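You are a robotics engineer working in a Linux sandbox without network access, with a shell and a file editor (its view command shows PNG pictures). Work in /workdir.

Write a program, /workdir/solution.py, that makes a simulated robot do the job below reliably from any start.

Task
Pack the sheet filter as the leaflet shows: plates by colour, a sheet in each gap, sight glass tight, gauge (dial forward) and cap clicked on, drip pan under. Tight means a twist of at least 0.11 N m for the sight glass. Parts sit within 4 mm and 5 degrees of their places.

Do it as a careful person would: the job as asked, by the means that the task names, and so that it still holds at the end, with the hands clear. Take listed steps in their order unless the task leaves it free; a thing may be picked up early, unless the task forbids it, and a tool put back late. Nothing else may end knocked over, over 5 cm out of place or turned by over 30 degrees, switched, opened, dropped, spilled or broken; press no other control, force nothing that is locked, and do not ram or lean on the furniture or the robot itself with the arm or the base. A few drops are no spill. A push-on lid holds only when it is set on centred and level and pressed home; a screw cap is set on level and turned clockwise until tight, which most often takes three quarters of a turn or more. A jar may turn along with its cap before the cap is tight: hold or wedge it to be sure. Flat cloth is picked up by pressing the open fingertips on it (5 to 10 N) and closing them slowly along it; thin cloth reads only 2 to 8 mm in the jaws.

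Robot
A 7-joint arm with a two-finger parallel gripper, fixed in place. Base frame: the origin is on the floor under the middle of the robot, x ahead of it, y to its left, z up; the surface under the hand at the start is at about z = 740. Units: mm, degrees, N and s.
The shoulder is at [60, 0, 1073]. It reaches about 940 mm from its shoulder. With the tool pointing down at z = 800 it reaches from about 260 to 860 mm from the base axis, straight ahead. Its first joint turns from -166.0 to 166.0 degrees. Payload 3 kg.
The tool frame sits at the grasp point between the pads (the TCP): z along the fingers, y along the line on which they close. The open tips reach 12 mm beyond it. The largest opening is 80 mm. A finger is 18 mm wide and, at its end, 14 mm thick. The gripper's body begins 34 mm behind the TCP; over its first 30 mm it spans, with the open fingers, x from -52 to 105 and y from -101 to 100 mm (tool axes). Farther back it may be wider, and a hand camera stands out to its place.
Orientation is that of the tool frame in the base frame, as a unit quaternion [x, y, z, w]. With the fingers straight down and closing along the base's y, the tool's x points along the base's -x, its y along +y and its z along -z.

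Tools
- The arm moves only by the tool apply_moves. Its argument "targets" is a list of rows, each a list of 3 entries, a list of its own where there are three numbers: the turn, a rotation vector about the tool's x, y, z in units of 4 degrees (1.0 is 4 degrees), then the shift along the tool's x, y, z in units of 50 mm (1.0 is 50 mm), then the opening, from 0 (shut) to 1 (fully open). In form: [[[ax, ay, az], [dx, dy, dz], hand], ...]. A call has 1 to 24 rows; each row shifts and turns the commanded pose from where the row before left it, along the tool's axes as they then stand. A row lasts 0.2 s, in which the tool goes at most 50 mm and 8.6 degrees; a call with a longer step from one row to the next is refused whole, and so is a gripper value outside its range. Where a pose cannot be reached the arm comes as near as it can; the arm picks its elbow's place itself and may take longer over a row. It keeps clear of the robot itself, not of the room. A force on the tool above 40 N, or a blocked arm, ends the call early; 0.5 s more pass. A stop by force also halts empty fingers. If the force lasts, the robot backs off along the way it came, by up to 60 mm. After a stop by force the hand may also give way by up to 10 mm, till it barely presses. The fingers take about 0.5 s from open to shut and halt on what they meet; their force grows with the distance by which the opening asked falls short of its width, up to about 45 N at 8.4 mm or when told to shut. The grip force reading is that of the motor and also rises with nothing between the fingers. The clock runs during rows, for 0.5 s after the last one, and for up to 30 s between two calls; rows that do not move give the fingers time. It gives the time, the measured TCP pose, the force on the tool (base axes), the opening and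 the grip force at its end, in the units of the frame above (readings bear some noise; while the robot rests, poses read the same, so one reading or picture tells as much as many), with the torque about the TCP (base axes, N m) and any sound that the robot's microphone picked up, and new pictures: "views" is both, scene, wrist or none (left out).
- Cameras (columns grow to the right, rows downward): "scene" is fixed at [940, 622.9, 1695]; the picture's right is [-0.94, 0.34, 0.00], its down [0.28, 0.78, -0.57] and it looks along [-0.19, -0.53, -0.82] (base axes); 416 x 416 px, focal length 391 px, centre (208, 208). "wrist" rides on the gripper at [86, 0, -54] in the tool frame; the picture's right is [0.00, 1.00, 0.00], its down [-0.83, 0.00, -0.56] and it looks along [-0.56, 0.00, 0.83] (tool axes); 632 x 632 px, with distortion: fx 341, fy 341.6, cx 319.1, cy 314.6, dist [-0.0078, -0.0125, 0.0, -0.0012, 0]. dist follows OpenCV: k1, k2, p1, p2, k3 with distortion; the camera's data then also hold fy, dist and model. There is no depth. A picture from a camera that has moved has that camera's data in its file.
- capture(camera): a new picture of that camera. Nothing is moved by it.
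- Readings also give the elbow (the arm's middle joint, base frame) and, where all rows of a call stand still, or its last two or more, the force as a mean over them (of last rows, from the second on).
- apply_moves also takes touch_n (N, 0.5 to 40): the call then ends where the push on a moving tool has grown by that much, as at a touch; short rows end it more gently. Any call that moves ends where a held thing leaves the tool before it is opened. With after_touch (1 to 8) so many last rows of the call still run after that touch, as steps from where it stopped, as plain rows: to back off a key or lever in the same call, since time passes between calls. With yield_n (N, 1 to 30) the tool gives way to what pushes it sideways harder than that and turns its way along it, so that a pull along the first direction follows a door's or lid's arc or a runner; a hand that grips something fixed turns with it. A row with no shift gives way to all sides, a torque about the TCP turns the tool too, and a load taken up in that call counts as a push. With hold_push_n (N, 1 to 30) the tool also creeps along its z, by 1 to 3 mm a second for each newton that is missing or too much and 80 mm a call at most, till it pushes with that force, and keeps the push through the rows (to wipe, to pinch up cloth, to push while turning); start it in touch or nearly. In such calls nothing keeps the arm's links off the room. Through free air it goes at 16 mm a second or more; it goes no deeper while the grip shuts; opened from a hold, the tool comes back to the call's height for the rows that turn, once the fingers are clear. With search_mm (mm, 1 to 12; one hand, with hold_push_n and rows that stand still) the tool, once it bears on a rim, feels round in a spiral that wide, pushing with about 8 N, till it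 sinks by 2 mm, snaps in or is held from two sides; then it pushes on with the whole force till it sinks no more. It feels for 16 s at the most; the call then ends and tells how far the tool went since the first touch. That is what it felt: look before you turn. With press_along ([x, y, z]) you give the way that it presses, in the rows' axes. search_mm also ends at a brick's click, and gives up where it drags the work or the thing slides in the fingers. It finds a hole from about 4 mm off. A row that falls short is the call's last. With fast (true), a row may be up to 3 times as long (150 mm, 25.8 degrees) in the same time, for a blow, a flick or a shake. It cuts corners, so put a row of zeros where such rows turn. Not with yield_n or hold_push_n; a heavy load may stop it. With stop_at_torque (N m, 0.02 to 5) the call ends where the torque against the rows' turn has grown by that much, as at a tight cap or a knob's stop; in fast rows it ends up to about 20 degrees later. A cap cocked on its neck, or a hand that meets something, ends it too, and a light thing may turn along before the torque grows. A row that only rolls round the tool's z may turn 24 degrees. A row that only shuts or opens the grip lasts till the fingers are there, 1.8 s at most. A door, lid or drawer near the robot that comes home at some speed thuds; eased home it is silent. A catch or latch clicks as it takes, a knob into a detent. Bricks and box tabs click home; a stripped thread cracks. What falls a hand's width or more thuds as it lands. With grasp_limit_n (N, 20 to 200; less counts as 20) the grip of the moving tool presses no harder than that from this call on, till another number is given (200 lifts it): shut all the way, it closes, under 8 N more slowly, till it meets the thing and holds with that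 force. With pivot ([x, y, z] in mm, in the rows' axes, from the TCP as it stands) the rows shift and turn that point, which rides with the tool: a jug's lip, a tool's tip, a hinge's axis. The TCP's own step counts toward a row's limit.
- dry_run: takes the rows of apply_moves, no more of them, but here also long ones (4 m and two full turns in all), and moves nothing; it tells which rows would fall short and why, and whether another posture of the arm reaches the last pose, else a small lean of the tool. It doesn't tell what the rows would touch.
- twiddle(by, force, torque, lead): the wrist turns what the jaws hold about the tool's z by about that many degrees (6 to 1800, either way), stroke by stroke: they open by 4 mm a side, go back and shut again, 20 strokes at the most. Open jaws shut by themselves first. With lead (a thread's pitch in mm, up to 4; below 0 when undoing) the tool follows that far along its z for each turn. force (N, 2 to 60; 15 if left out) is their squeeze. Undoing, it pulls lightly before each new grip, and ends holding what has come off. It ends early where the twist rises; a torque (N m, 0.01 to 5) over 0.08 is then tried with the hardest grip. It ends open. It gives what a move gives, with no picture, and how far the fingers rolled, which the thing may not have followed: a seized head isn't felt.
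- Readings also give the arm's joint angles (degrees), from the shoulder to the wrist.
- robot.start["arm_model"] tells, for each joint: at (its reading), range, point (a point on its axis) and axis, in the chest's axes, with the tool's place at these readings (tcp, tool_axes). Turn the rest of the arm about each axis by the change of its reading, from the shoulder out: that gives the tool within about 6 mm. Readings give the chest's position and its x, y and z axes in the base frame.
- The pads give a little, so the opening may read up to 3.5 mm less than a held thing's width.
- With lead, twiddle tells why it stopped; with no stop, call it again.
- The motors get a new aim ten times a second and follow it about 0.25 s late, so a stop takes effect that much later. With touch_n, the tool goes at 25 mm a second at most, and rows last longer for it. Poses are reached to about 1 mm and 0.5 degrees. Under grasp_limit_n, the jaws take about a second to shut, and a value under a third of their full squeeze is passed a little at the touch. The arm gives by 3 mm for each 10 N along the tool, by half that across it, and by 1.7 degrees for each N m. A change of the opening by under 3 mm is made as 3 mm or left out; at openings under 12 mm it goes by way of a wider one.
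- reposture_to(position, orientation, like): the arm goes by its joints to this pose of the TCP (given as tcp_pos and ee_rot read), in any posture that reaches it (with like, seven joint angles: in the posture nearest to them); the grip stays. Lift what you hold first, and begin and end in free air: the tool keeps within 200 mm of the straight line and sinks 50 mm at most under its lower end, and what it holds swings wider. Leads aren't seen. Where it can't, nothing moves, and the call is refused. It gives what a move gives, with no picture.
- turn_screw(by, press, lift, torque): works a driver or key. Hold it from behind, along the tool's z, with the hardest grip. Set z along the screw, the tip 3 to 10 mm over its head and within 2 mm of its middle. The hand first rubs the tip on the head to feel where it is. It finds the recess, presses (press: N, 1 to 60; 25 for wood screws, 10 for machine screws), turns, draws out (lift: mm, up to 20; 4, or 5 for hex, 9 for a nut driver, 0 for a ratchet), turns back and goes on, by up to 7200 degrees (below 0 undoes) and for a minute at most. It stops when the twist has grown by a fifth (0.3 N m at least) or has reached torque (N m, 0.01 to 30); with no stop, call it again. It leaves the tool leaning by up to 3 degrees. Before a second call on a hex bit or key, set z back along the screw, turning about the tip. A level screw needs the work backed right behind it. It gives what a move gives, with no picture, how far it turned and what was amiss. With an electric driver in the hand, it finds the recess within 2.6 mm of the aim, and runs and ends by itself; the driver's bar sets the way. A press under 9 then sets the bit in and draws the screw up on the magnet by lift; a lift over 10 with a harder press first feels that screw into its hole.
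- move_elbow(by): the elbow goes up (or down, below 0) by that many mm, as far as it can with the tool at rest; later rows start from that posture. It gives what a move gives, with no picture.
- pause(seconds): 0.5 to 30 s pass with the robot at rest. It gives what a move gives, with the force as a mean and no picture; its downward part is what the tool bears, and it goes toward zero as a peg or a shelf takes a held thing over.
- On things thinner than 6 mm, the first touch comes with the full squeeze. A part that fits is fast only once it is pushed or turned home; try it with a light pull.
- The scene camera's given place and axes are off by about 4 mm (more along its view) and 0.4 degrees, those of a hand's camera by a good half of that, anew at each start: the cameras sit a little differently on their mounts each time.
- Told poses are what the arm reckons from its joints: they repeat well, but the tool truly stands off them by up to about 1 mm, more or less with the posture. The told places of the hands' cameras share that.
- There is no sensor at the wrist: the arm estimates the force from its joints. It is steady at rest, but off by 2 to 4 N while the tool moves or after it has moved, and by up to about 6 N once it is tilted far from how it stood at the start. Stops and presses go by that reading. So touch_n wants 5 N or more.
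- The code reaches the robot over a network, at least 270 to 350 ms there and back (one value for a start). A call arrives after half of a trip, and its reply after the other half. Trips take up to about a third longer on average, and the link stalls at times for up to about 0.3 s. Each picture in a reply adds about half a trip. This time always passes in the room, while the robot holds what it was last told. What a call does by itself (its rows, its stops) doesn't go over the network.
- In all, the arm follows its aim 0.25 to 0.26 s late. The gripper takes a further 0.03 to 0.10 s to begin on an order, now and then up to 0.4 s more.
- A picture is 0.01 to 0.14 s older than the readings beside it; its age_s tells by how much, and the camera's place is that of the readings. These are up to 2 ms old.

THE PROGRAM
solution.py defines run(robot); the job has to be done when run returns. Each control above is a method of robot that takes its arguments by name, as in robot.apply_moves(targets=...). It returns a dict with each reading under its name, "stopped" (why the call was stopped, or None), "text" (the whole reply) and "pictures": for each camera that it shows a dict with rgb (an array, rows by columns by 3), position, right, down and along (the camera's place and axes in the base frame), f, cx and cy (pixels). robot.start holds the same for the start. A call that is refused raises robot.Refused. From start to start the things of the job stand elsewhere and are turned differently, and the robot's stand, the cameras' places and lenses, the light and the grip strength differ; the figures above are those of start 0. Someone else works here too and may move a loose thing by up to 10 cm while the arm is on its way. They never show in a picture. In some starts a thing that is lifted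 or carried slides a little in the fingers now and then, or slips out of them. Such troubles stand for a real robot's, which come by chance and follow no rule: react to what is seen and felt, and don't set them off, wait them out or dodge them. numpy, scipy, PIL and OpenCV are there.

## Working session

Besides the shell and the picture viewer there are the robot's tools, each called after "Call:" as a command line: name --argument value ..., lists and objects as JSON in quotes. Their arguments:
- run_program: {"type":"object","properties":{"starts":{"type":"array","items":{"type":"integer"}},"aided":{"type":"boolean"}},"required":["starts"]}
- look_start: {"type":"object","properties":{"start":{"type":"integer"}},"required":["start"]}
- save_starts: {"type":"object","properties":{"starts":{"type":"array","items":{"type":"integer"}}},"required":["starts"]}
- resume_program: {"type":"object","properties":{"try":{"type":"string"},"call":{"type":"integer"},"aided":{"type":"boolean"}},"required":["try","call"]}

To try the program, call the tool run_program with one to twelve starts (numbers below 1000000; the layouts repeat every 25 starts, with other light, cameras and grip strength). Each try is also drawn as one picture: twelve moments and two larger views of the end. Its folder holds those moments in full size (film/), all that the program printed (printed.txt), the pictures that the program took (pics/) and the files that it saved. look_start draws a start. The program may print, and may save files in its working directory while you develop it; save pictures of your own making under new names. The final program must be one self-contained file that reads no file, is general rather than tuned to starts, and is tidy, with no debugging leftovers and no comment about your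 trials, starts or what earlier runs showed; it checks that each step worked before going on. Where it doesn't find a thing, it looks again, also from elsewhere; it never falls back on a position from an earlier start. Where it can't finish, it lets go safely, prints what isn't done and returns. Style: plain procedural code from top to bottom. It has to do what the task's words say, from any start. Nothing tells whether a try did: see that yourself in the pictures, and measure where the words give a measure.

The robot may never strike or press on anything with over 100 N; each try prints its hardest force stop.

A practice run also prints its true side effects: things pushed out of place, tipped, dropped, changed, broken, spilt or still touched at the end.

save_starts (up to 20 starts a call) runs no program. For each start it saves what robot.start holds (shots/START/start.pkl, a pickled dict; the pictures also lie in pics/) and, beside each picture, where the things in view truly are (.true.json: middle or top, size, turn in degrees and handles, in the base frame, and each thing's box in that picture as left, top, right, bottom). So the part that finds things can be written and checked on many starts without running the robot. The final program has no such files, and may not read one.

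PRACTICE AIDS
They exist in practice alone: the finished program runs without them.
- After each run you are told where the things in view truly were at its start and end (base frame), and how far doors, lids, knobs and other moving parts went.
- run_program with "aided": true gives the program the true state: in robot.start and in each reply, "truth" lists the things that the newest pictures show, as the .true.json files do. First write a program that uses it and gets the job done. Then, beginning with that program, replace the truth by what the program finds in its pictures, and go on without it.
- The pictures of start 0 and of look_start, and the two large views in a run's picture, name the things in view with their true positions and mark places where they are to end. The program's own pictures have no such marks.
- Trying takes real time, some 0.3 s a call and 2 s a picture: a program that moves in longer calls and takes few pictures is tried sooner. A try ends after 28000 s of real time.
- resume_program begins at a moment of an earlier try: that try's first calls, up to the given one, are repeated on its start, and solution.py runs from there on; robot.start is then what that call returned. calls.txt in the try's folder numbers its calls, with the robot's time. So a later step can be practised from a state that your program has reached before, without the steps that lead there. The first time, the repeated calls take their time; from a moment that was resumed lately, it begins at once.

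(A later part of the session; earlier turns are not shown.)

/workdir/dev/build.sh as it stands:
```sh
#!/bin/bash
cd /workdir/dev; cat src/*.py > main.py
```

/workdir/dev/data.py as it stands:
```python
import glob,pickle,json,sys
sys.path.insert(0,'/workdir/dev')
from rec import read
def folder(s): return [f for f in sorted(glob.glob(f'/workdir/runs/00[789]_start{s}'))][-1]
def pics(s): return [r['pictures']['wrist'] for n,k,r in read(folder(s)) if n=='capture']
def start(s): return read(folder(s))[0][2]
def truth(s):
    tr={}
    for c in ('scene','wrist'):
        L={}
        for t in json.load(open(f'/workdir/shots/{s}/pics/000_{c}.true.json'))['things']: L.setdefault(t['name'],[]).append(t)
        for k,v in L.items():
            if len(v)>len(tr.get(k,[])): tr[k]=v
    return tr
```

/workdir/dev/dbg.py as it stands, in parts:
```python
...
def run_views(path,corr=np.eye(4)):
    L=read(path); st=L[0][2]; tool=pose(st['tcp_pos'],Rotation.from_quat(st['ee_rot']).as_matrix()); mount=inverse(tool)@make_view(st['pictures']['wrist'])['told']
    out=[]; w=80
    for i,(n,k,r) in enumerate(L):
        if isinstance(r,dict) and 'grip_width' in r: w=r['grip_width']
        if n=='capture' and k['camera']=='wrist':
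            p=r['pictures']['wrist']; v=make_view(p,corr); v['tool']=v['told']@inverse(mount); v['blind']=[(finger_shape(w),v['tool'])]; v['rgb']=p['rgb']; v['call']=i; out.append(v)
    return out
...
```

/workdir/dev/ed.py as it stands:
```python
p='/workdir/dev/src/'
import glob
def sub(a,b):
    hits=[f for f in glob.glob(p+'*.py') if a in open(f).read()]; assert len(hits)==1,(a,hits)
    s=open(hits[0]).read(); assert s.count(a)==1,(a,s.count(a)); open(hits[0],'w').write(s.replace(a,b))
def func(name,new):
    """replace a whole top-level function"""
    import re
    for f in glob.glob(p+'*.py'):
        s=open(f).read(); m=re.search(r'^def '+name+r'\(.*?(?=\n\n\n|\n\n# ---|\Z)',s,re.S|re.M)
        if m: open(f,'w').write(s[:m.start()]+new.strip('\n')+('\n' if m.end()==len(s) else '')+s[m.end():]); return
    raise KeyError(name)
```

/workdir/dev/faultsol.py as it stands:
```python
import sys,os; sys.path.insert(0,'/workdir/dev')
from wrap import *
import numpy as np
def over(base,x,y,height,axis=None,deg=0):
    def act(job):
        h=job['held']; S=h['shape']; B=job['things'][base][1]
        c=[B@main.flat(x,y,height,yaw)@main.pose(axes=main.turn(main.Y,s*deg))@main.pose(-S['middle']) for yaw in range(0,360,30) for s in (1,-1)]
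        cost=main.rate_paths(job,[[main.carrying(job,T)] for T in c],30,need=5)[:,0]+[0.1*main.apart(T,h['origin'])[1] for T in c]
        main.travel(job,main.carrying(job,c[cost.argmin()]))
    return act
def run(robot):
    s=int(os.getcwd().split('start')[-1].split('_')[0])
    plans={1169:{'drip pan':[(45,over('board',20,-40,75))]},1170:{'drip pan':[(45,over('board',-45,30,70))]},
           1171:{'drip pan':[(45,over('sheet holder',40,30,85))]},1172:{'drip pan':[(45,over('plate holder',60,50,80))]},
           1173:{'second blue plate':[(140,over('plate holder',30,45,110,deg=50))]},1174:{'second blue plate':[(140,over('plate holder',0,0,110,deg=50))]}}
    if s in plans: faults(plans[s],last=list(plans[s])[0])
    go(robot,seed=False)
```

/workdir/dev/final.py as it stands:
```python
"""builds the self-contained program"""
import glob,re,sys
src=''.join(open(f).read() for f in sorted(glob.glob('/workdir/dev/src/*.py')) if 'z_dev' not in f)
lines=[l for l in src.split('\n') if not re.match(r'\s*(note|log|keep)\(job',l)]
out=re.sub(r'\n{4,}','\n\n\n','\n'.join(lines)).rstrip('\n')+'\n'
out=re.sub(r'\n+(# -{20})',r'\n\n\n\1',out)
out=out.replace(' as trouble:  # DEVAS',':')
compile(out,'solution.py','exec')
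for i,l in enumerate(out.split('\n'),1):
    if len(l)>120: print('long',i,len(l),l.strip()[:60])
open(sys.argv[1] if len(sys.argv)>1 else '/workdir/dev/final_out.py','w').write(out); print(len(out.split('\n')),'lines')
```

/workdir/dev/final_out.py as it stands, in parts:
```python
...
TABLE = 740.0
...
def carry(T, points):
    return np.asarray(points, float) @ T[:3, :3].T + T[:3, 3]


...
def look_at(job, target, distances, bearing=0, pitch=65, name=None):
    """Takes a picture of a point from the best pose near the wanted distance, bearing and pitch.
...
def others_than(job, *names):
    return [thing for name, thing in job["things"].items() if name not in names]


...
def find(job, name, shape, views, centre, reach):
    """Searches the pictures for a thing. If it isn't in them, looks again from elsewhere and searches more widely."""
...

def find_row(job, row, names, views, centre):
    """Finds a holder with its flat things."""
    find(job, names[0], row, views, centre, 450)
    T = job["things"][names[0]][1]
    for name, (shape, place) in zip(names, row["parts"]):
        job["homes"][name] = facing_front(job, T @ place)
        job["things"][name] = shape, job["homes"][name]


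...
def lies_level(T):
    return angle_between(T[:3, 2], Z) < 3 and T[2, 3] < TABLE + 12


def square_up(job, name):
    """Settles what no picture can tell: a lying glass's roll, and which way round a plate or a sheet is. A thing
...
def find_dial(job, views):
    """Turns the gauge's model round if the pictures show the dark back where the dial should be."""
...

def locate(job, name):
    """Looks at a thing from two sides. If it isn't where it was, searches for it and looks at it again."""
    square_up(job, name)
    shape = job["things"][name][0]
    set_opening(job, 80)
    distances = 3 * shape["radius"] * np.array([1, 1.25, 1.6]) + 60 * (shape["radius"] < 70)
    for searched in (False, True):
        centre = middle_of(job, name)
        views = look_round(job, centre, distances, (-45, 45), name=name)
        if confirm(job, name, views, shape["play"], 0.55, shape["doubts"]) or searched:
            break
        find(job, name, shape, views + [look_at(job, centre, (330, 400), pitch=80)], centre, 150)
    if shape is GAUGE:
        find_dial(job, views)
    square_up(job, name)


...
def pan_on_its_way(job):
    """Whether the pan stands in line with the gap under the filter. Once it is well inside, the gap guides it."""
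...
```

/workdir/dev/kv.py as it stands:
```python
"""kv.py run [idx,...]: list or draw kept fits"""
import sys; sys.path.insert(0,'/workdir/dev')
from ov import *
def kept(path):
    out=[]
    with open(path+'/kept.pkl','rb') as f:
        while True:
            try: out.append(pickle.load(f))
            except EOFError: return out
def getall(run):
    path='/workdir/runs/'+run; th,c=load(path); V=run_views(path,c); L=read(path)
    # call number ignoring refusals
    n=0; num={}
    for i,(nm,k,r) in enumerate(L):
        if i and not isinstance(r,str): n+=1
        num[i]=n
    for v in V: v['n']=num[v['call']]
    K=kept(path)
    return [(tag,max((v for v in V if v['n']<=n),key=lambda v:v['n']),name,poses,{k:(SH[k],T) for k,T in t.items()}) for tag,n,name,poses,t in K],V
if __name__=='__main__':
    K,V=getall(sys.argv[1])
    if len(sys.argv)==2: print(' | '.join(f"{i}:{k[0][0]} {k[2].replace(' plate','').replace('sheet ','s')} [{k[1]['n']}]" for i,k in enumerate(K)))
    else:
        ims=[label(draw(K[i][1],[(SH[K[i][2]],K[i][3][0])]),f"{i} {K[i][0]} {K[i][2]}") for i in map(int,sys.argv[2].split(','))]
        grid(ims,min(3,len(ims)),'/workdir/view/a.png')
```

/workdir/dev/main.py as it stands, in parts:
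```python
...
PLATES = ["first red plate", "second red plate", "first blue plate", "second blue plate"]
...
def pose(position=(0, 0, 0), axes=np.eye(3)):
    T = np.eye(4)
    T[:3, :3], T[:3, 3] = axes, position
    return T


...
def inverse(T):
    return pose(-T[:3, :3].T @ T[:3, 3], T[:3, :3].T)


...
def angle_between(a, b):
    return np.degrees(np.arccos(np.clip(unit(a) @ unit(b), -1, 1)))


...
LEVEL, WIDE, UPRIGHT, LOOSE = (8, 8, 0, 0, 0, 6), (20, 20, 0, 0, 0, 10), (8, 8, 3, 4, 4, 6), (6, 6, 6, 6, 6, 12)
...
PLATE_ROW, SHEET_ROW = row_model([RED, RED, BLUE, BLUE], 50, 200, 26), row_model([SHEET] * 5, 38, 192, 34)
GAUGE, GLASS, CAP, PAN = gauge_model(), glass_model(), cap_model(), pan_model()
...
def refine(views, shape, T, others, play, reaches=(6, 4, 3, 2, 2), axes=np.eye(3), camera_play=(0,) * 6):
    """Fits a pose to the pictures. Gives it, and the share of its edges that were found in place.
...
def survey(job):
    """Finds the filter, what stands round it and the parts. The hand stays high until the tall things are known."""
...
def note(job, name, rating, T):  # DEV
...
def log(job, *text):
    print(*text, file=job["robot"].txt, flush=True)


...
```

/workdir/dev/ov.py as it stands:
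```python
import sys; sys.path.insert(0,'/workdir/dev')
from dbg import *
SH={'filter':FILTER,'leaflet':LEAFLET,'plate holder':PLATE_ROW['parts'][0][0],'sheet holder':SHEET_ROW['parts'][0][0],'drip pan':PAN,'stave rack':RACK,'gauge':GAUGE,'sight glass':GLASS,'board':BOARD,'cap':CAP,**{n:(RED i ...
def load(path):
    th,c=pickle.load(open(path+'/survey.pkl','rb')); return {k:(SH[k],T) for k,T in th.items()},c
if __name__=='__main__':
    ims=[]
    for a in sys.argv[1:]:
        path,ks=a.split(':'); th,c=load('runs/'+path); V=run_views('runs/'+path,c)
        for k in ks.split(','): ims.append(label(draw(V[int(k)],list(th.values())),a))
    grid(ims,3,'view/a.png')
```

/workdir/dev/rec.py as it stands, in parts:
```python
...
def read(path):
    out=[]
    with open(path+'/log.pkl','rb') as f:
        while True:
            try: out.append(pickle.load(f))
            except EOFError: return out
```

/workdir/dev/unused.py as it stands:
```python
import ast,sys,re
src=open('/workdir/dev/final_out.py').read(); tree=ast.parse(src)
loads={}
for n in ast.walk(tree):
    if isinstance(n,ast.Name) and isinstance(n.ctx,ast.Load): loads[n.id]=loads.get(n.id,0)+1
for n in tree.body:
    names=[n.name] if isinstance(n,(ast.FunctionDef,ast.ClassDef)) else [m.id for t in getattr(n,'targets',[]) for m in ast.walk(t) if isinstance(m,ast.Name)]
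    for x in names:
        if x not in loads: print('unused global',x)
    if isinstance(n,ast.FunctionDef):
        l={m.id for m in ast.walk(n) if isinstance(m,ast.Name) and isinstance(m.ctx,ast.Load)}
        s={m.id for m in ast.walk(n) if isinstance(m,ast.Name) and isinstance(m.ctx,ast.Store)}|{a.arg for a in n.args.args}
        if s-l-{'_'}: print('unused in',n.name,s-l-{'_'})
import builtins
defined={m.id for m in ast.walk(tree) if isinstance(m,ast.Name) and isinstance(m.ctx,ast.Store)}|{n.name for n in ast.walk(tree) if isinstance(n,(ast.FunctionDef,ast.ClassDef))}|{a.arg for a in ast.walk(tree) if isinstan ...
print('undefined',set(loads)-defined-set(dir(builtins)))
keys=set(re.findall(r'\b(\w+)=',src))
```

View /workdir/view/a.png

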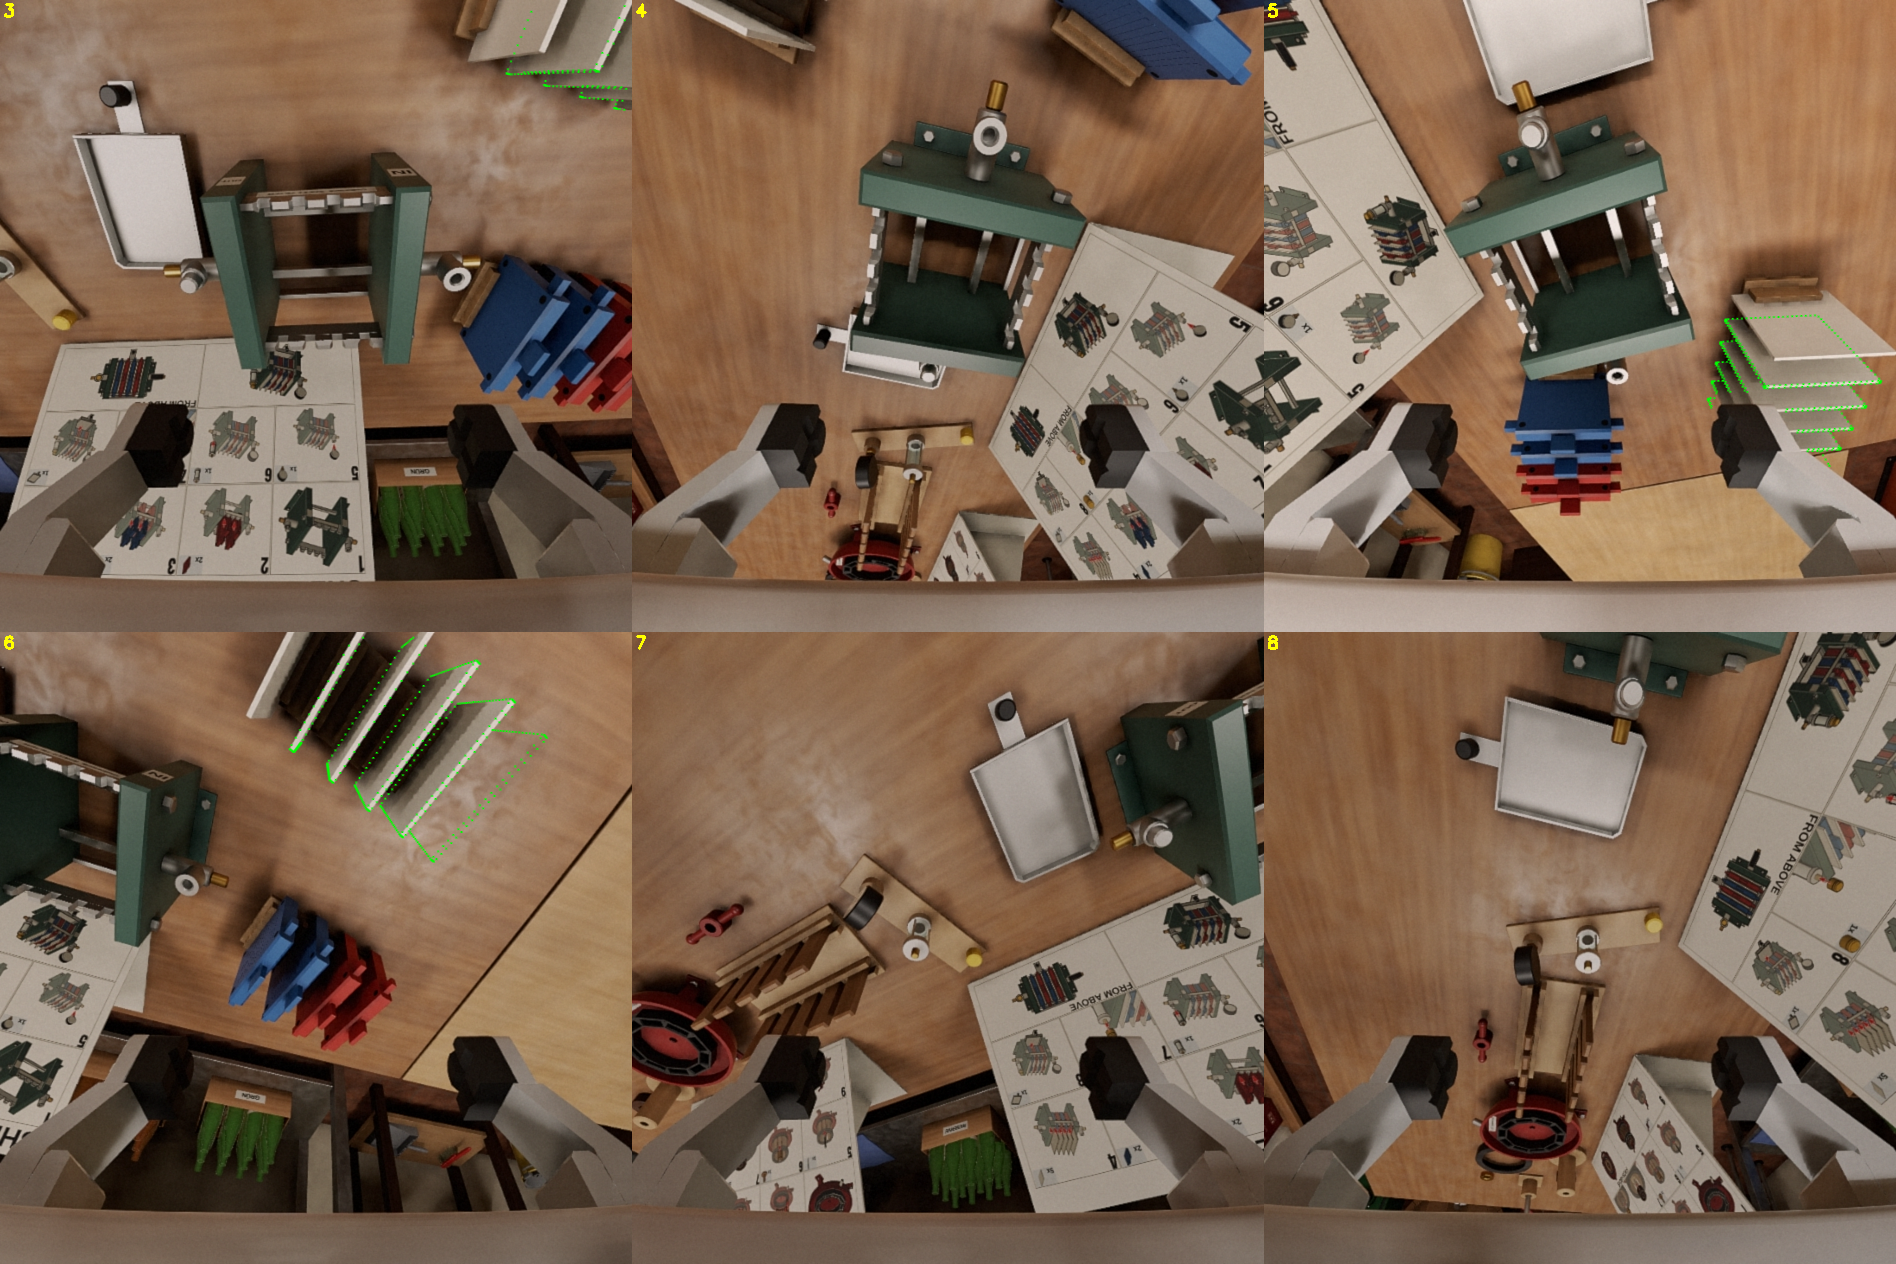

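```bash
cd /workdir; cat > /tmp/g4.py <<'E'
import sys,time,glob,os; sys.path.insert(0,'/workdir/dev')
from ov import *
np.set_printoptions(suppress=True,precision=2,linewidth=200)
def head(path,n=34):
    out=[]
    with open(path+'/log.pkl','rb') as f:
        for _ in range(n): out.append(pickle.load(f))
    return out
import dbg; dbg.read=head
def weakest(views,row,T,others):
    parts=[(shape,T@place) for shape,place in row['parts']]
    return min(refine(views,*parts[k],others+parts[:k]+parts[k+1:],(0.5,0.5,0.5,0.5,0.5,0.5),(3,2))[1] for k in (1,len(parts)-1))
res=[]
runs=sorted(p for p in glob.glob('/workdir/runs/0[45]*') if os.path.exists(p+'/survey.pkl') and os.path.exists(p+'/log.pkl'))
for path in runs[::-1][:int(sys.argv[1])]:
    try: th,c=load(path); V=dbg.run_views(path,c)
    except Exception as e: continue
    if len(V)<15: continue
    views=V[3:10]; o=[th[k] for k in ('filter','leaflet') if k in th]; line=[]
    for row,name,extra in ((PLATE_ROW,'plate holder',[]),(SHEET_ROW,'sheet holder',[th[n] for n in PLATES])):
        T=th[name][1]; line+=[weakest(views,row,T@d,o+extra) for d in (pose(),*row['doubts'])]
    res.append((min(line[0]-max(line[1:3]),line[3]-max(line[4:])),os.path.basename(path),np.array(line)))
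print(len(res))
for r in sorted(res,key=lambda r:r[0])[:14]: print(f"{r[0]:.2f}",r[1],r[2])
E
time python3 /tmp/g4.py 150
```

```text
77
-0.74 059_start1170 [0.86 0.03 0.09 0.09 0.02 0.83]
0.62 050_start1098 [0.79 0.14 0.09 0.8  0.06 0.18]
0.63 059_start1173 [0.76 0.11 0.09 0.83 0.08 0.2 ]
0.63 053_start1110 [0.73 0.02 0.1  0.91 0.01 0.11]
0.63 046_start1060 [0.71 0.02 0.08 0.88 0.02 0.11]
0.65 057_start1160 [0.73 0.01 0.09 0.87 0.01 0.09]
0.66 047_start1073 [0.86 0.15 0.1  0.87 0.1  0.21]
0.68 053_start1116 [0.77 0.07 0.09 0.8  0.04 0.08]
0.69 057_start1166 [0.82 0.07 0.14 0.86 0.07 0.1 ]
0.70 052_start1111 [0.9  0.05 0.09 0.85 0.15 0.13]
0.70 047_start1061 [0.91 0.08 0.1  0.87 0.17 0.14]
0.70 053_start1115 [0.84 0.05 0.11 0.8  0.07 0.1 ]
0.71 049_start1101 [0.85 0.04 0.12 0.85 0.14 0.08]
0.71 051_start1097 [0.85 0.13 0.14 0.86 0.04 0.08]
real	0m58.742s
user	0m53.632s
sys	0m1.160s
```

```bash
cd /workdir; grep -c "def ends_seen" dev/src/h_survey.py; python3 - <<'E'
import sys; sys.path.insert(0,'/workdir/dev')
from ed import *
if 'def ends_seen' not in open('/workdir/dev/src/h_survey.py').read():
    sub('''def find_row(job, row, names, views, centre):
    """Finds a holder with its flat things."""
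    find(job, names[0], row, views, centre, 450)
    T = job["things"][names[0]][1]
''','''def ends_seen(views, row, T, others):
    """How well the pictures show the worse of a row's two ends. It is poor if the row's pose is off by a slot."""
    parts = [(shape, T @ place) for shape, place in row["parts"]]
    return min(refine(views, *parts[k], others + parts[:k] + parts[k + 1:], (0.5,) * 6, (3, 2))[1]
               for k in (1, len(parts) - 1))


def find_row(job, row, names, views, centre):
    """Finds a holder with its flat things."""
    find(job, names[0], row, views, centre, 450)
    found, others = job["things"][names[0]][1], others_than(job, names[0])
    views = views + [look_at(job, carry(found, row["middle"]), (380, 430, 480), pitch=80)]
    T = max((found @ doubt for doubt in (pose(), *row["doubts"])), key=lambda T: ends_seen(views, row, T, others))
    log(job, "ends", [round(ends_seen(views, row, found @ d, others), 2) for d in (pose(), *row["doubts"])])
''')
E
sh dev/build.sh; python3 dev/final.py; python3 dev/unused.py; awk 'length>120' dev/final_out.py; grep -n "^def ends_seen" -A22 dev/final_out.py
python3 - <<'E'
s=open('/workdir/dev/faultsol.py').read()
i=s.index("    plans={"); j=s.index("    if s in plans")
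s=s[:i]+"""    plans={1190:{'drip pan':[(45,over('board',35,-90,65))]},1191:{'drip pan':[(45,over('board',-30,-30,65))]},
           1192:{'drip pan':[(45,over('board',-60,20,65))]},1170:{'drip pan':[(45,over('board',-30,-100,65))]}}
"""+s[j:]
open('/workdir/dev/faultsol.py','w').write(s)
E
cp dev/faultsol.py solution.py
```

```text
0
1809 lines
undefined {'Rotation', 'cv2', 'suppress', 'ConvexHull', 'np'}
1056:def ends_seen(views, row, T, others):
1057-    """How well the pictures show the worse of a row's two ends. It is poor if the row's pose is off by a slot."""
1058-    parts = [(shape, T @ place) for shape, place in row["parts"]]
1059-    return min(refine(views, *parts[k], others + parts[:k] + parts[k + 1:], (0.5,) * 6, (3, 2))[1]
1060-               for k in (1, len(parts) - 1))
1061-
1062-
1063-def find_row(job, row, names, views, centre):
1064-    """Finds a holder with its flat things."""
1065-    find(job, names[0], row, views, centre, 450)
1066-    found, others = job["things"][names[0]][1], others_than(job, names[0])
1067-    views = views + [look_at(job, carry(found, row["middle"]), (380, 430, 480), pitch=80)]
1068-    T = max((found @ doubt for doubt in (pose(), *row["doubts"])), key=lambda T: ends_seen(views, row, T, others))
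1069-    for name, (shape, place) in zip(names, row["parts"]):
1070-        job["homes"][name] = facing_front(job, T @ place)
1071-        job["things"][name] = shape, job["homes"][name]
1072-
1073-
1074-def survey(job):
1075-    """Finds the filter, what stands round it and the parts. The hand stays high until the tall things are known."""
1076-    views = find_filter(job)
1077-    inlet_side, outlet_side = on_filter(job, -250, 0, 40)[:3, 3], on_filter(job, 320, 0, 0)[:3, 3]
1078-    views += look_round(job, inlet_side, (430, 480), (0,)) + look_round(job, outlet_side, (450, 500), (0, -50, 50))
```

Call:
run_program --starts '[1170,1190,1191,1192]'

```text
start 1170: the program ran to its end; ended at 911 s after 397 calls; force stops 0; side effects: none; picture: runs/060_start1170/film.png
truly, at the start (base frame, mm): inlet plate middle [796.0, 316.0, 813.0], turned -106.0 degrees; outlet plate middle [769.0, 220.0, 813.0], turned -106.0 degrees; inlet plate middle [782.0, 268.0, 813.0], turned -106.0 degrees; outlet plate middle [755.0, 172.0, 813.0], turned -106.0 degrees; filter sheet middle [491.0, 266.0, 810.0], turned -105.0 degrees; filter sheet middle [482.0, 229.0, 810.0], turned -105.0 degrees; filter sheet middle [472.0, 193.0, 810.0], turned -105.0 degrees; filter sheet middle [462.0, 156.0, 810.0], turned -105.0 degrees; filter sheet middle [452.0, 119.0, 810.0], turned -105.0 degrees; drip pan middle [600.0, -219.0, 755.0], turned -94.0 degrees; pressure gauge middle [604.0, -438.0, 790.0], turned -72.0 degrees; sight glass middle [678.0, -414.0, 787.0], turned -72.0 degrees; vent cap middle [759.0, -375.0, 757.0], turned -4.0 degrees
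truly, at the end (base frame, mm): inlet plate middle [660.0, 3.0, 843.0], turned -90.0 degrees; outlet plate middle [661.0, -22.0, 843.0], turned -90.0 degrees; inlet plate middle [660.0, -48.0, 843.0], turned -90.0 degrees; outlet plate middle [662.0, -74.0, 843.0], turned -90.0 degrees; filter sheet middle [661.0, 18.0, 840.0], turned -90.0 degrees; filter sheet middle [659.0, -10.0, 840.0], turned -90.0 degrees; filter sheet middle [660.0, -34.0, 840.0], turned -90.0 degrees; filter sheet middle [660.0, -61.0, 840.0], turned -90.0 degrees; filter sheet middle [661.0, -87.0, 840.0], turned -90.0 degrees; drip pan middle [641.0, -35.0, 755.0], turned -90.0 degrees; pressure gauge middle [662.0, 79.0, 895.0], turned -90.0 degrees; sight glass middle [660.0, -149.0, 891.0], turned 142.0 degrees; vent cap middle [660.0, -149.0, 928.0], turned -151.0 degrees
Stopped: practice ends. Not done: drip pan.
652 s 277 MB

start 1190: the program ran to its end; ended at 943 s after 413 calls; force stops 0; side effects: none; picture: runs/060_start1190/film.png
truly, at the start (base frame, mm): inlet plate middle [512.0, -281.0, 813.0], turned 68.0 degrees; outlet plate middle [549.0, -188.0, 813.0], turned 68.0 degrees; inlet plate middle [531.0, -235.0, 813.0], turned 68.0 degrees; outlet plate middle [568.0, -142.0, 813.0], turned 68.0 degrees; filter sheet middle [756.0, -219.0, 810.0], turned 62.0 degrees; filter sheet middle [773.0, -186.0, 810.0], turned 62.0 degrees; filter sheet middle [791.0, -152.0, 810.0], turned 62.0 degrees; filter sheet middle [809.0, -118.0, 810.0], turned 62.0 degrees; filter sheet middle [826.0, -85.0, 810.0], turned 62.0 degrees; drip pan middle [678.0, 262.0, 755.0], turned 87.0 degrees; pressure gauge middle [706.0, 371.0, 790.0], turned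 82.0 degrees; sight glass middle [630.0, 382.0, 787.0], turned 82.0 degrees; vent cap middle [560.0, 392.0, 757.0], turned 82.0 degrees; plate holder middle [540.0, -212.0, 753.0], turned 68.0 degrees
truly, at the end (base frame, mm): inlet plate middle [640.0, -3.0, 843.0], turned 90.0 degrees; outlet plate middle [640.0, 21.0, 843.0], turned 90.0 degrees; inlet plate middle [640.0, 49.0, 843.0], turned 90.0 degrees; outlet plate middle [640.0, 73.0, 843.0], turned 90.0 degrees; filter sheet middle [640.0, 87.0, 840.0], turned 90.0 degrees; filter sheet middle [640.0, 61.0, 840.0], turned 90.0 degrees; filter sheet middle [639.0, 35.0, 840.0], turned 90.0 degrees; filter sheet middle [640.0, 9.0, 840.0], turned 90.0 degrees; filter sheet middle [639.0, -17.0, 840.0], turned 90.0 degrees; drip pan middle [659.0, 35.0, 755.0], turned 90.0 degrees; pressure gauge middle [638.0, -79.0, 895.0], turned 90.0 degrees; sight glass middle [640.0, 149.0, 891.0], turned -151.0 degrees; vent cap middle [640.0, 149.0, 928.0], turned -43.0 degrees
Stopped: practice ends. Not done: drip pan.
620 s 276 MB

start 1191: the program ran to its end; ended at 931 s after 403 calls; force stops 0; side effects: none; picture: runs/060_start1191/film.png
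truly, at the start (base frame, mm): inlet plate middle [463.0, -428.0, 813.0], turned 123.0 degrees; outlet plate middle [409.0, -343.0, 813.0], turned 123.0 degrees; inlet plate middle [436.0, -385.0, 813.0], turned 123.0 degrees; outlet plate middle [383.0, -301.0, 813.0], turned 123.0 degrees; filter sheet middle [677.0, -490.0, 810.0], turned 67.0 degrees; filter sheet middle [692.0, -455.0, 810.0], turned 67.0 degrees; filter sheet middle [707.0, -420.0, 810.0], turned 67.0 degrees; filter sheet middle [721.0, -385.0, 810.0], turned 67.0 degrees; filter sheet middle [736.0, -350.0, 810.0], turned 67.0 degrees; drip pan middle [681.0, 106.0, 755.0], turned -76.0 degrees; pressure gauge middle [675.0, 288.0, 790.0], turned 97.0 degrees; sight glass middle [599.0, 279.0, 787.0], turned 97.0 degrees; vent cap middle [534.0, 258.0, 757.0], turned -40.0 degrees; plate holder middle [423.0, -364.0, 753.0], turned 123.0 degrees
truly, at the end (base frame, mm): inlet plate middle [589.0, -153.0, 843.0], turned 90.0 degrees; outlet plate middle [589.0, -128.0, 843.0], turned 90.0 degrees; inlet plate middle [590.0, -101.0, 843.0], turned 90.0 degrees; outlet plate middle [589.0, -76.0, 843.0], turned 90.0 degrees; filter sheet middle [590.0, -167.0, 840.0], turned 90.0 degrees; filter sheet middle [589.0, -140.0, 840.0], turned 90.0 degrees; filter sheet middle [590.0, -115.0, 840.0], turned 90.0 degrees; filter sheet middle [590.0, -89.0, 840.0], turned 90.0 degrees; filter sheet middle [590.0, -64.0, 840.0], turned 90.0 degrees; drip pan middle [609.0, -116.0, 755.0], turned 90.0 degrees; pressure gauge middle [588.0, -229.0, 895.0], turned 90.0 degrees; sight glass middle [590.0, -1.0, 891.0], turned -134.0 degrees; vent cap middle [590.0, -1.0, 928.0], turned -79.0 degrees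; plate holder middle [423.0, -364.0, 753.0], turned 122.0 degrees
Stopped: practice ends. Not done: drip pan.
602 s 274 MB

start 1192: the program ran to its end; ended at 1243 s after 549 calls; force stops 0; side effects: none; picture: runs/060_start1192/film.png
truly, at the start (base frame, mm): inlet plate middle [512.0, -290.0, 813.0], turned 91.0 degrees; outlet plate middle [510.0, -190.0, 813.0], turned 91.0 degrees; inlet plate middle [511.0, -240.0, 813.0], turned 91.0 degrees; outlet plate middle [510.0, -140.0, 813.0], turned 91.0 degrees; filter sheet middle [836.0, -253.0, 810.0], turned 91.0 degrees; filter sheet middle [835.0, -215.0, 810.0], turned 91.0 degrees; filter sheet middle [834.0, -177.0, 810.0], turned 91.0 degrees; filter sheet middle [833.0, -139.0, 810.0], turned 91.0 degrees; filter sheet middle [833.0, -101.0, 810.0], turned 91.0 degrees; drip pan middle [722.0, 257.0, 755.0], turned 94.0 degrees; pressure gauge middle [694.0, 374.0, 790.0], turned 75.0 degrees; sight glass middle [600.0, 386.0, 763.0], turned -106.0 degrees; vent cap middle [553.0, 414.0, 757.0], turned 75.0 degrees; plate holder middle [511.0, -215.0, 753.0], turned 91.0 degrees
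truly, at the end (base frame, mm): inlet plate middle [639.0, -3.0, 843.0], turned 90.0 degrees; outlet plate middle [640.0, 22.0, 843.0], turned 90.0 degrees; inlet plate middle [639.0, 48.0, 843.0], turned 90.0 degrees; outlet plate middle [639.0, 74.0, 843.0], turned 90.0 degrees; filter sheet middle [641.0, -17.0, 840.0], turned 90.0 degrees; filter sheet middle [639.0, 9.0, 840.0], turned 90.0 degrees; filter sheet middle [639.0, 35.0, 840.0], turned 90.0 degrees; filter sheet middle [640.0, 61.0, 840.0], turned 90.0 degrees; filter sheet middle [641.0, 87.0, 840.0], turned 90.0 degrees; drip pan middle [593.0, 341.0, 761.0], turned 103.0 degrees; pressure gauge middle [638.0, -79.0, 895.0], turned 90.0 degrees; sight glass middle [640.0, 149.0, 891.0], turned -100.0 degrees; vent cap middle [640.0, 149.0, 928.0], turned 112.0 degrees
Stopped: the drip pan is not where it was. Not done: drip pan.
662 s 270 MB
```

```bash
cd /workdir; grep -h "^ends" runs/060_*/log.txt | sed 's/np.float64//g'; for s in 1170 1190 1191; do echo == $s; grep -v "^  \[" runs/060_start$s/log.txt | grep -A10 FAULT | cut -c1-150; done; echo == 1192; grep -v "^  \[" runs/060_start1192/log.txt | grep -A24 FAULT | cut -c1-150
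```

```text
ends [(0.86), (0.03), (0.08)]
ends [(0.84), (0.09), (0.08)]
ends [(0.84), (0.08), (0.12)]
ends [(0.83), (0.07), (0.08)]
ends [(0.8), (0.06), (0.08)]
ends [(0.85), (0.04), (0.07)]
ends [(0.91), (0.11), (0.11)]
ends [(0.9), (0.13), (0.11)]
== 1170
FAULT drip pan 45
took drip pan lean 8 drop 0 o22
TROUBLE the drip pan slipped out of the fingers
confirm2 drip pan moved [8.2 2.2] colour 0.25 0.22 [375.8 -98.5  95.9] yaw -39.5 tilt 0.2
drip pan 0.67 [383.8 -92.   18.6] yaw -40.5 tilt 13.2
confirm2 drip pan moved [0.2 0.1] colour 0.88 0.95 [384.  -92.1  18.6] yaw -40.6 tilt 13.2
off 393.1 43.3
plan drip pan: direct 48 best 48 of 1 here 439 there 200
confirm1 drip pan moved [0.3 0.1] colour 0.94 0.84 [384.4 -92.1  18.6] yaw -40.7 tilt 13.2
took drip pan lean 8 drop 0 o22
in hand drip pan 0.77 [0.2 0.3 0.8] [-0.  -0.1  0.1]
== 1190
FAULT drip pan 45
took drip pan lean 0 drop 0 o22
TROUBLE the drip pan slipped out of the fingers
confirm2 drip pan moved [57.7  0.8] colour 0.29 0.20 [403.  -44.8  95.1] yaw 140.5 tilt 0.2
drip pan 0.49 [368.7 -92.4  15. ] yaw 142.0 tilt 17.0
confirm2 drip pan moved [0.2 0.1] colour 0.78 0.82 [368.5 -92.6  15. ] yaw 141.9 tilt 17.0
off 381.3 142.4
plan drip pan: direct 103 best 103 of 1 here 66 there 90
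confirm1 drip pan moved [0.4 0.2] colour 0.17 0.69 [368.6 -92.9  15.3] yaw 142.2 tilt 17.0
took drip pan lean 15 drop 0 o22
TROUBLE the arm was stopped on its way (the held thing left the tool; the commanded pose is now the measured one)
== 1191
FAULT drip pan 45
took drip pan lean 0 drop 0 o22
TROUBLE the drip pan slipped out of the fingers
confirm2 drip pan moved [2.4 0.7] colour 0.27 0.23 [366.7 -46.   95.8] yaw 95.9 tilt 0.1
drip pan 0.70 [366.9 -48.9  16.9] yaw 96.3 tilt 10.8
confirm2 drip pan moved [0.1 0. ] colour 0.86 0.92 [367.  -48.9  16.9] yaw 96.3 tilt 10.8
off 388.8 97.2
plan drip pan: direct 61 best 61 of 1 here 501 there 158
confirm1 drip pan moved [1.  0.1] colour 0.51 0.77 [366.  -48.9  16.9] yaw 96.2 tilt 10.8
took drip pan lean 0 drop 0 o22
in hand drip pan 0.86 [-0.4  0.2  1.9] [ 0.2 -2.1  0.1]
== 1192
FAULT drip pan 45
took drip pan lean 0 drop 0 o22
TROUBLE the drip pan slipped out of the fingers
confirm2 drip pan moved [19.   1.6] colour 0.29 0.21 [302.4  68.1  95.5] yaw 13.2 tilt 0.1
drip pan 0.64 [306.7  44.2   0. ] yaw 12.8 tilt 0.0
confirm2 drip pan moved [0.3 0.4] colour 0.74 0.57 [307.   44.2   0. ] yaw 13.2 tilt 0.0
off 379.0 13.2
plan drip pan: direct 49 best 49 of 1 here 190 there 97
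confirm1 drip pan moved [1.8 1.3] colour 0.45 0.28 [307.8  45.8   0. ] yaw 14.5 tilt 0.0
TROUBLE the drip pan is not where it was
confirm2 drip pan moved [0.2 0.1] colour 0.74 0.55 [307.2  44.2   0. ] yaw 13.4 tilt 0.0
off 379.1 13.4
plan drip pan: direct 49 best 49 of 1 here 190 there 97
confirm1 drip pan moved [1.7 1.2] colour 0.48 0.29 [307.7  45.8   0. ] yaw 14.5 tilt 0.0
TROUBLE the drip pan is not where it was
confirm2 drip pan moved [0.6 0.5] colour 0.72 0.60 [306.7  43.8   0. ] yaw 12.9 tilt 0.0
off 378.6 12.9
plan drip pan: direct 49 best 49 of 1 here 190 there 97
confirm1 drip pan moved [1.9 0. ] colour 0.52 0.31 [305.8  45.5   0. ] yaw 12.9 tilt 0.0
TROUBLE the drip pan is not where it was
confirm2 drip pan moved [0.2 0.2] colour 0.74 0.64 [306.5  43.9   0. ] yaw 12.7 tilt 0.0
off 378.5 12.7
plan drip pan: direct 49 best 49 of 1 here 190 there 97
confirm1 drip pan moved [1.5 0. ] colour 0.43 0.26 [305.7  45.1   0. ] yaw 12.7 tilt 0.0
TROUBLE the drip pan is not where it was
```

```bash
cd /workdir; cat > /tmp/g5.py <<'E'
import re,glob,numpy as np
z=[];
for f in glob.glob('/workdir/runs/05[0-9]*/log.txt'):
    on=False
    for l in open(f):
        if l.startswith('stroke'): on=True
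        m=re.match(r'confirm1 drip pan .*\[([^\]]*)\] yaw \S+ tilt (\S+)',l)
        if on and m: z.append((float(m[1].split()[2]),float(m[2])))
z=np.array(z); print(len(z),np.percentile(z,[0,1,50,99,100],axis=0).T)
E
python3 /tmp/g5.py; cat > /tmp/g6.py <<'E'
import sys,time,glob; sys.path.insert(0,'/workdir/dev')
from ov import *
import kv
np.set_printoptions(suppress=True,precision=1,linewidth=200)
for run in sys.argv[1:]:
    K,V=kv.getall(run); n=0
    for i,(tag,view,name,poses,things) in enumerate(K):
        if name=='drip pan' and tag!='hand':
            k=[j for j,v in enumerate(V) if v is view][0]
            if tag!='confirm2' and 'confirm2' in [q[0] for q in K]: continue
            views=V[k-1:k+1]; T=poses[0]; others=[t for q,t in things.items() if q!='drip pan']
            a,b=[refine(views,PAN,T,others,play,(10,7,4,3,2)) for play in (LEVEL,LOOSE)]
            print(run,i,tag,f"{a[1]:.2f} {b[1]:.2f} z {a[0][2,3]-740:.1f} -> {b[0][2,3]-740:.1f} tilt {angle_between(b[0][:3,2],Z):.1f}",(inverse(things['filter'][1])@b[0])[:2,3]); n+=1
            if n>5: break
E
python3 /tmp/g6.py 060_start1192 060_start1191 059_start1169 057_start1161; grep -n "^def confirm" -A16 dev/main.py
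```

```text
254 [[-1.1 -0.9  0.   1.2  3.3]
 [ 0.   0.   0.1  0.5  0.6]]
060_start1192 46 confirm 0.89 0.89 z 0.0 -> 0.3 tilt 0.2 [221.8 -83.2]
060_start1192 47 confirm 0.87 0.87 z 0.0 -> 0.2 tilt 0.2 [221.9 -83.4]
060_start1192 48 confirm 0.22 0.28 z 95.5 -> 91.1 tilt 3.0 [301.6  68.7]
060_start1192 49 confirm 0.57 0.82 z 0.0 -> 6.0 tilt 4.1 [307.2  45.8]
060_start1192 50 confirm 0.44 0.55 z 0.0 -> 3.5 tilt 2.3 [307.2  45.4]
060_start1192 51 confirm 0.55 0.82 z 0.0 -> 6.4 tilt 4.1 [307.2  45.9]
060_start1191 43 confirm 0.80 0.79 z 0.0 -> 0.3 tilt 0.3 [221.7 -92.2]
060_start1191 44 confirm 0.83 0.81 z 0.0 -> -0.1 tilt 0.3 [221.4 -92.5]
060_start1191 45 confirm 0.23 0.27 z 95.8 -> 94.7 tilt 6.2 [366.8 -46.4]
060_start1191 46 confirm 0.92 0.92 z 16.9 -> 16.6 tilt 11.7 [367.  -49.1]
060_start1191 47 confirm 0.83 0.93 z 16.9 -> 16.4 tilt 11.2 [366.9 -49. ]
060_start1191 49 confirm 0.55 0.57 z -0.2 -> 0.3 tilt 0.3 [   0.3 -178.3]
059_start1169 30 confirm 0.89 0.90 z 0.0 -> 0.0 tilt 0.4 [194.5 -65.6]
059_start1169 31 confirm 0.84 0.83 z 0.0 -> -0.2 tilt 0.3 [194.6 -65.4]
059_start1169 33 confirm 0.88 0.90 z 0.0 -> -0.4 tilt 0.5 [194.4 -66.3]
059_start1169 34 confirm 0.82 0.78 z 0.0 -> -0.4 tilt 0.4 [194.5 -66. ]
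059_start1169 36 confirm 0.48 0.51 z 0.0 -> -0.5 tilt 0.9 [   0.  -176.7]
059_start1169 58 confirm 0.84 0.85 z 0.0 -> 0.0 tilt 0.1 [  -0.4 -178.4]
057_start1161 30 confirm 0.85 0.85 z 0.0 -> 0.4 tilt 0.1 [ 218.5 -132.6]
057_start1161 31 confirm 0.81 0.84 z 0.0 -> -0.4 tilt 0.2 [ 218.8 -132.9]
057_start1161 33 confirm 0.84 0.84 z 0.0 -> 0.1 tilt 0.2 [205.7 -69.9]
057_start1161 34 confirm 0.87 0.86 z 0.0 -> -0.2 tilt 0.1 [205.7 -70.3]
057_start1161 36 confirm 0.85 0.86 z 0.0 -> -0.1 tilt 0.4 [235.4  20.2]
057_start1161 37 confirm 0.88 0.88 z 0.0 -> 0.2 tilt 0.1 [235.2  20. ]
1281:def confirm(job, name, views, play, least, doubts=()):
1282-    """Whether the pictures show a thing about where it is thought to be, or off that by one of the doubts.
1283-    If so, its pose is brought up to date."""
1284-    (shape, T), others = job["things"][name], others_than(job, name)
1285-    seen, share = max((refine(views, shape, T @ doubt, others, play, (10, 7, 4, 3, 2))
1286-                       for doubt in (pose(), *doubts)), key=lambda found: found[1])
1287-    note(job, f"confirm{len(views)} {name} moved {np.round(apart(seen, T), 1)} colour {colour_share(views, shape, seen, others):.2f}", share, seen)
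1288-    keep(job, "confirm", views[-1], name, seen, T)
1289-    if share < least or name in PLATES and colour_share(views, shape, seen, others) < 0.3:
1290-        return False
1291-    job["things"][name] = shape, seen
1292-    return True
1293-
1294-
1295-def find_dial(job, views):
1296-    """Turns the gauge's model round if the pictures show the dark back where the dial should be."""
1297-    T, evidence = job["things"]["gauge"][1], 0
```

```bash
cd /workdir; python3 - <<'E'
import sys; sys.path.insert(0,'/workdir/dev')
from ed import *
sub('''def locate(job, name):''','''def find_tilt(job, views):
    """Lets the pan's model rise and tilt if it then fits the pictures clearly better."""
    T, others = job["things"]["drip pan"][1], others_than(job, "drip pan")
    (_, before), (T, after) = [refine(views, PAN, T, others, play, (10, 7, 4, 3, 2)) for play in (LEVEL, LOOSE)]
    if after > before + 0.08:
        job["things"]["drip pan"] = PAN, T
        note(job, "tilted", after, T)


def locate(job, name):''')
sub('''        find_dial(job, views)
    square_up(job, name)''','''        find_dial(job, views)
    if shape is PAN and not pan_on_its_way(job):
        find_tilt(job, views)
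    square_up(job, name)''')
sub("angle_between(T[:3, 2], Z) < 3 and T[2, 3] < TABLE + 12","angle_between(T[:3, 2], Z) < 2 and T[2, 3] < TABLE + 6")
E
sh dev/build.sh; python3 dev/final.py; python3 dev/unused.py; awk 'length>120' dev/final_out.py; grep -n "^def find_tilt" -A28 dev/final_out.py; cp dev/faultsol.py solution.py
```

```text
1819 lines
undefined {'np', 'ConvexHull', 'suppress', 'cv2', 'Rotation'}
1301:def find_tilt(job, views):
1302-    """Lets the pan's model rise and tilt if it then fits the pictures clearly better."""
1303-    T, others = job["things"]["drip pan"][1], others_than(job, "drip pan")
1304-    (_, before), (T, after) = [refine(views, PAN, T, others, play, (10, 7, 4, 3, 2)) for play in (LEVEL, LOOSE)]
1305-    if after > before + 0.08:
1306-        job["things"]["drip pan"] = PAN, T
1307-
1308-
1309-def locate(job, name):
1310-    """Looks at a thing from two sides. If it isn't where it was, searches for it and looks at it again."""
1311-    square_up(job, name)
1312-    shape = job["things"][name][0]
1313-    set_opening(job, 80)
1314-    distances = 3 * shape["radius"] * np.array([1, 1.25, 1.6]) + 60 * (shape["radius"] < 70)
1315-    for searched in (False, True):
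1316-        centre = middle_of(job, name)
1317-        views = look_round(job, centre, distances, (-45, 45), name=name)
1318-        if confirm(job, name, views, shape["play"], 0.55, shape["doubts"]) or searched:
1319-            break
1320-        find(job, name, shape, views + [look_at(job, centre, (330, 400), pitch=80)], centre, 150)
1321-    if shape is GAUGE:
1322-        find_dial(job, views)
1323-    if shape is PAN and not pan_on_its_way(job):
1324-        find_tilt(job, views)
1325-    square_up(job, name)
1326-
1327-
1328-def come_in(job, name, tool, aside):
1329-    """Feels the way down to a tool pose from a little above it. The pose counts as hindered unless it is reached."""
```

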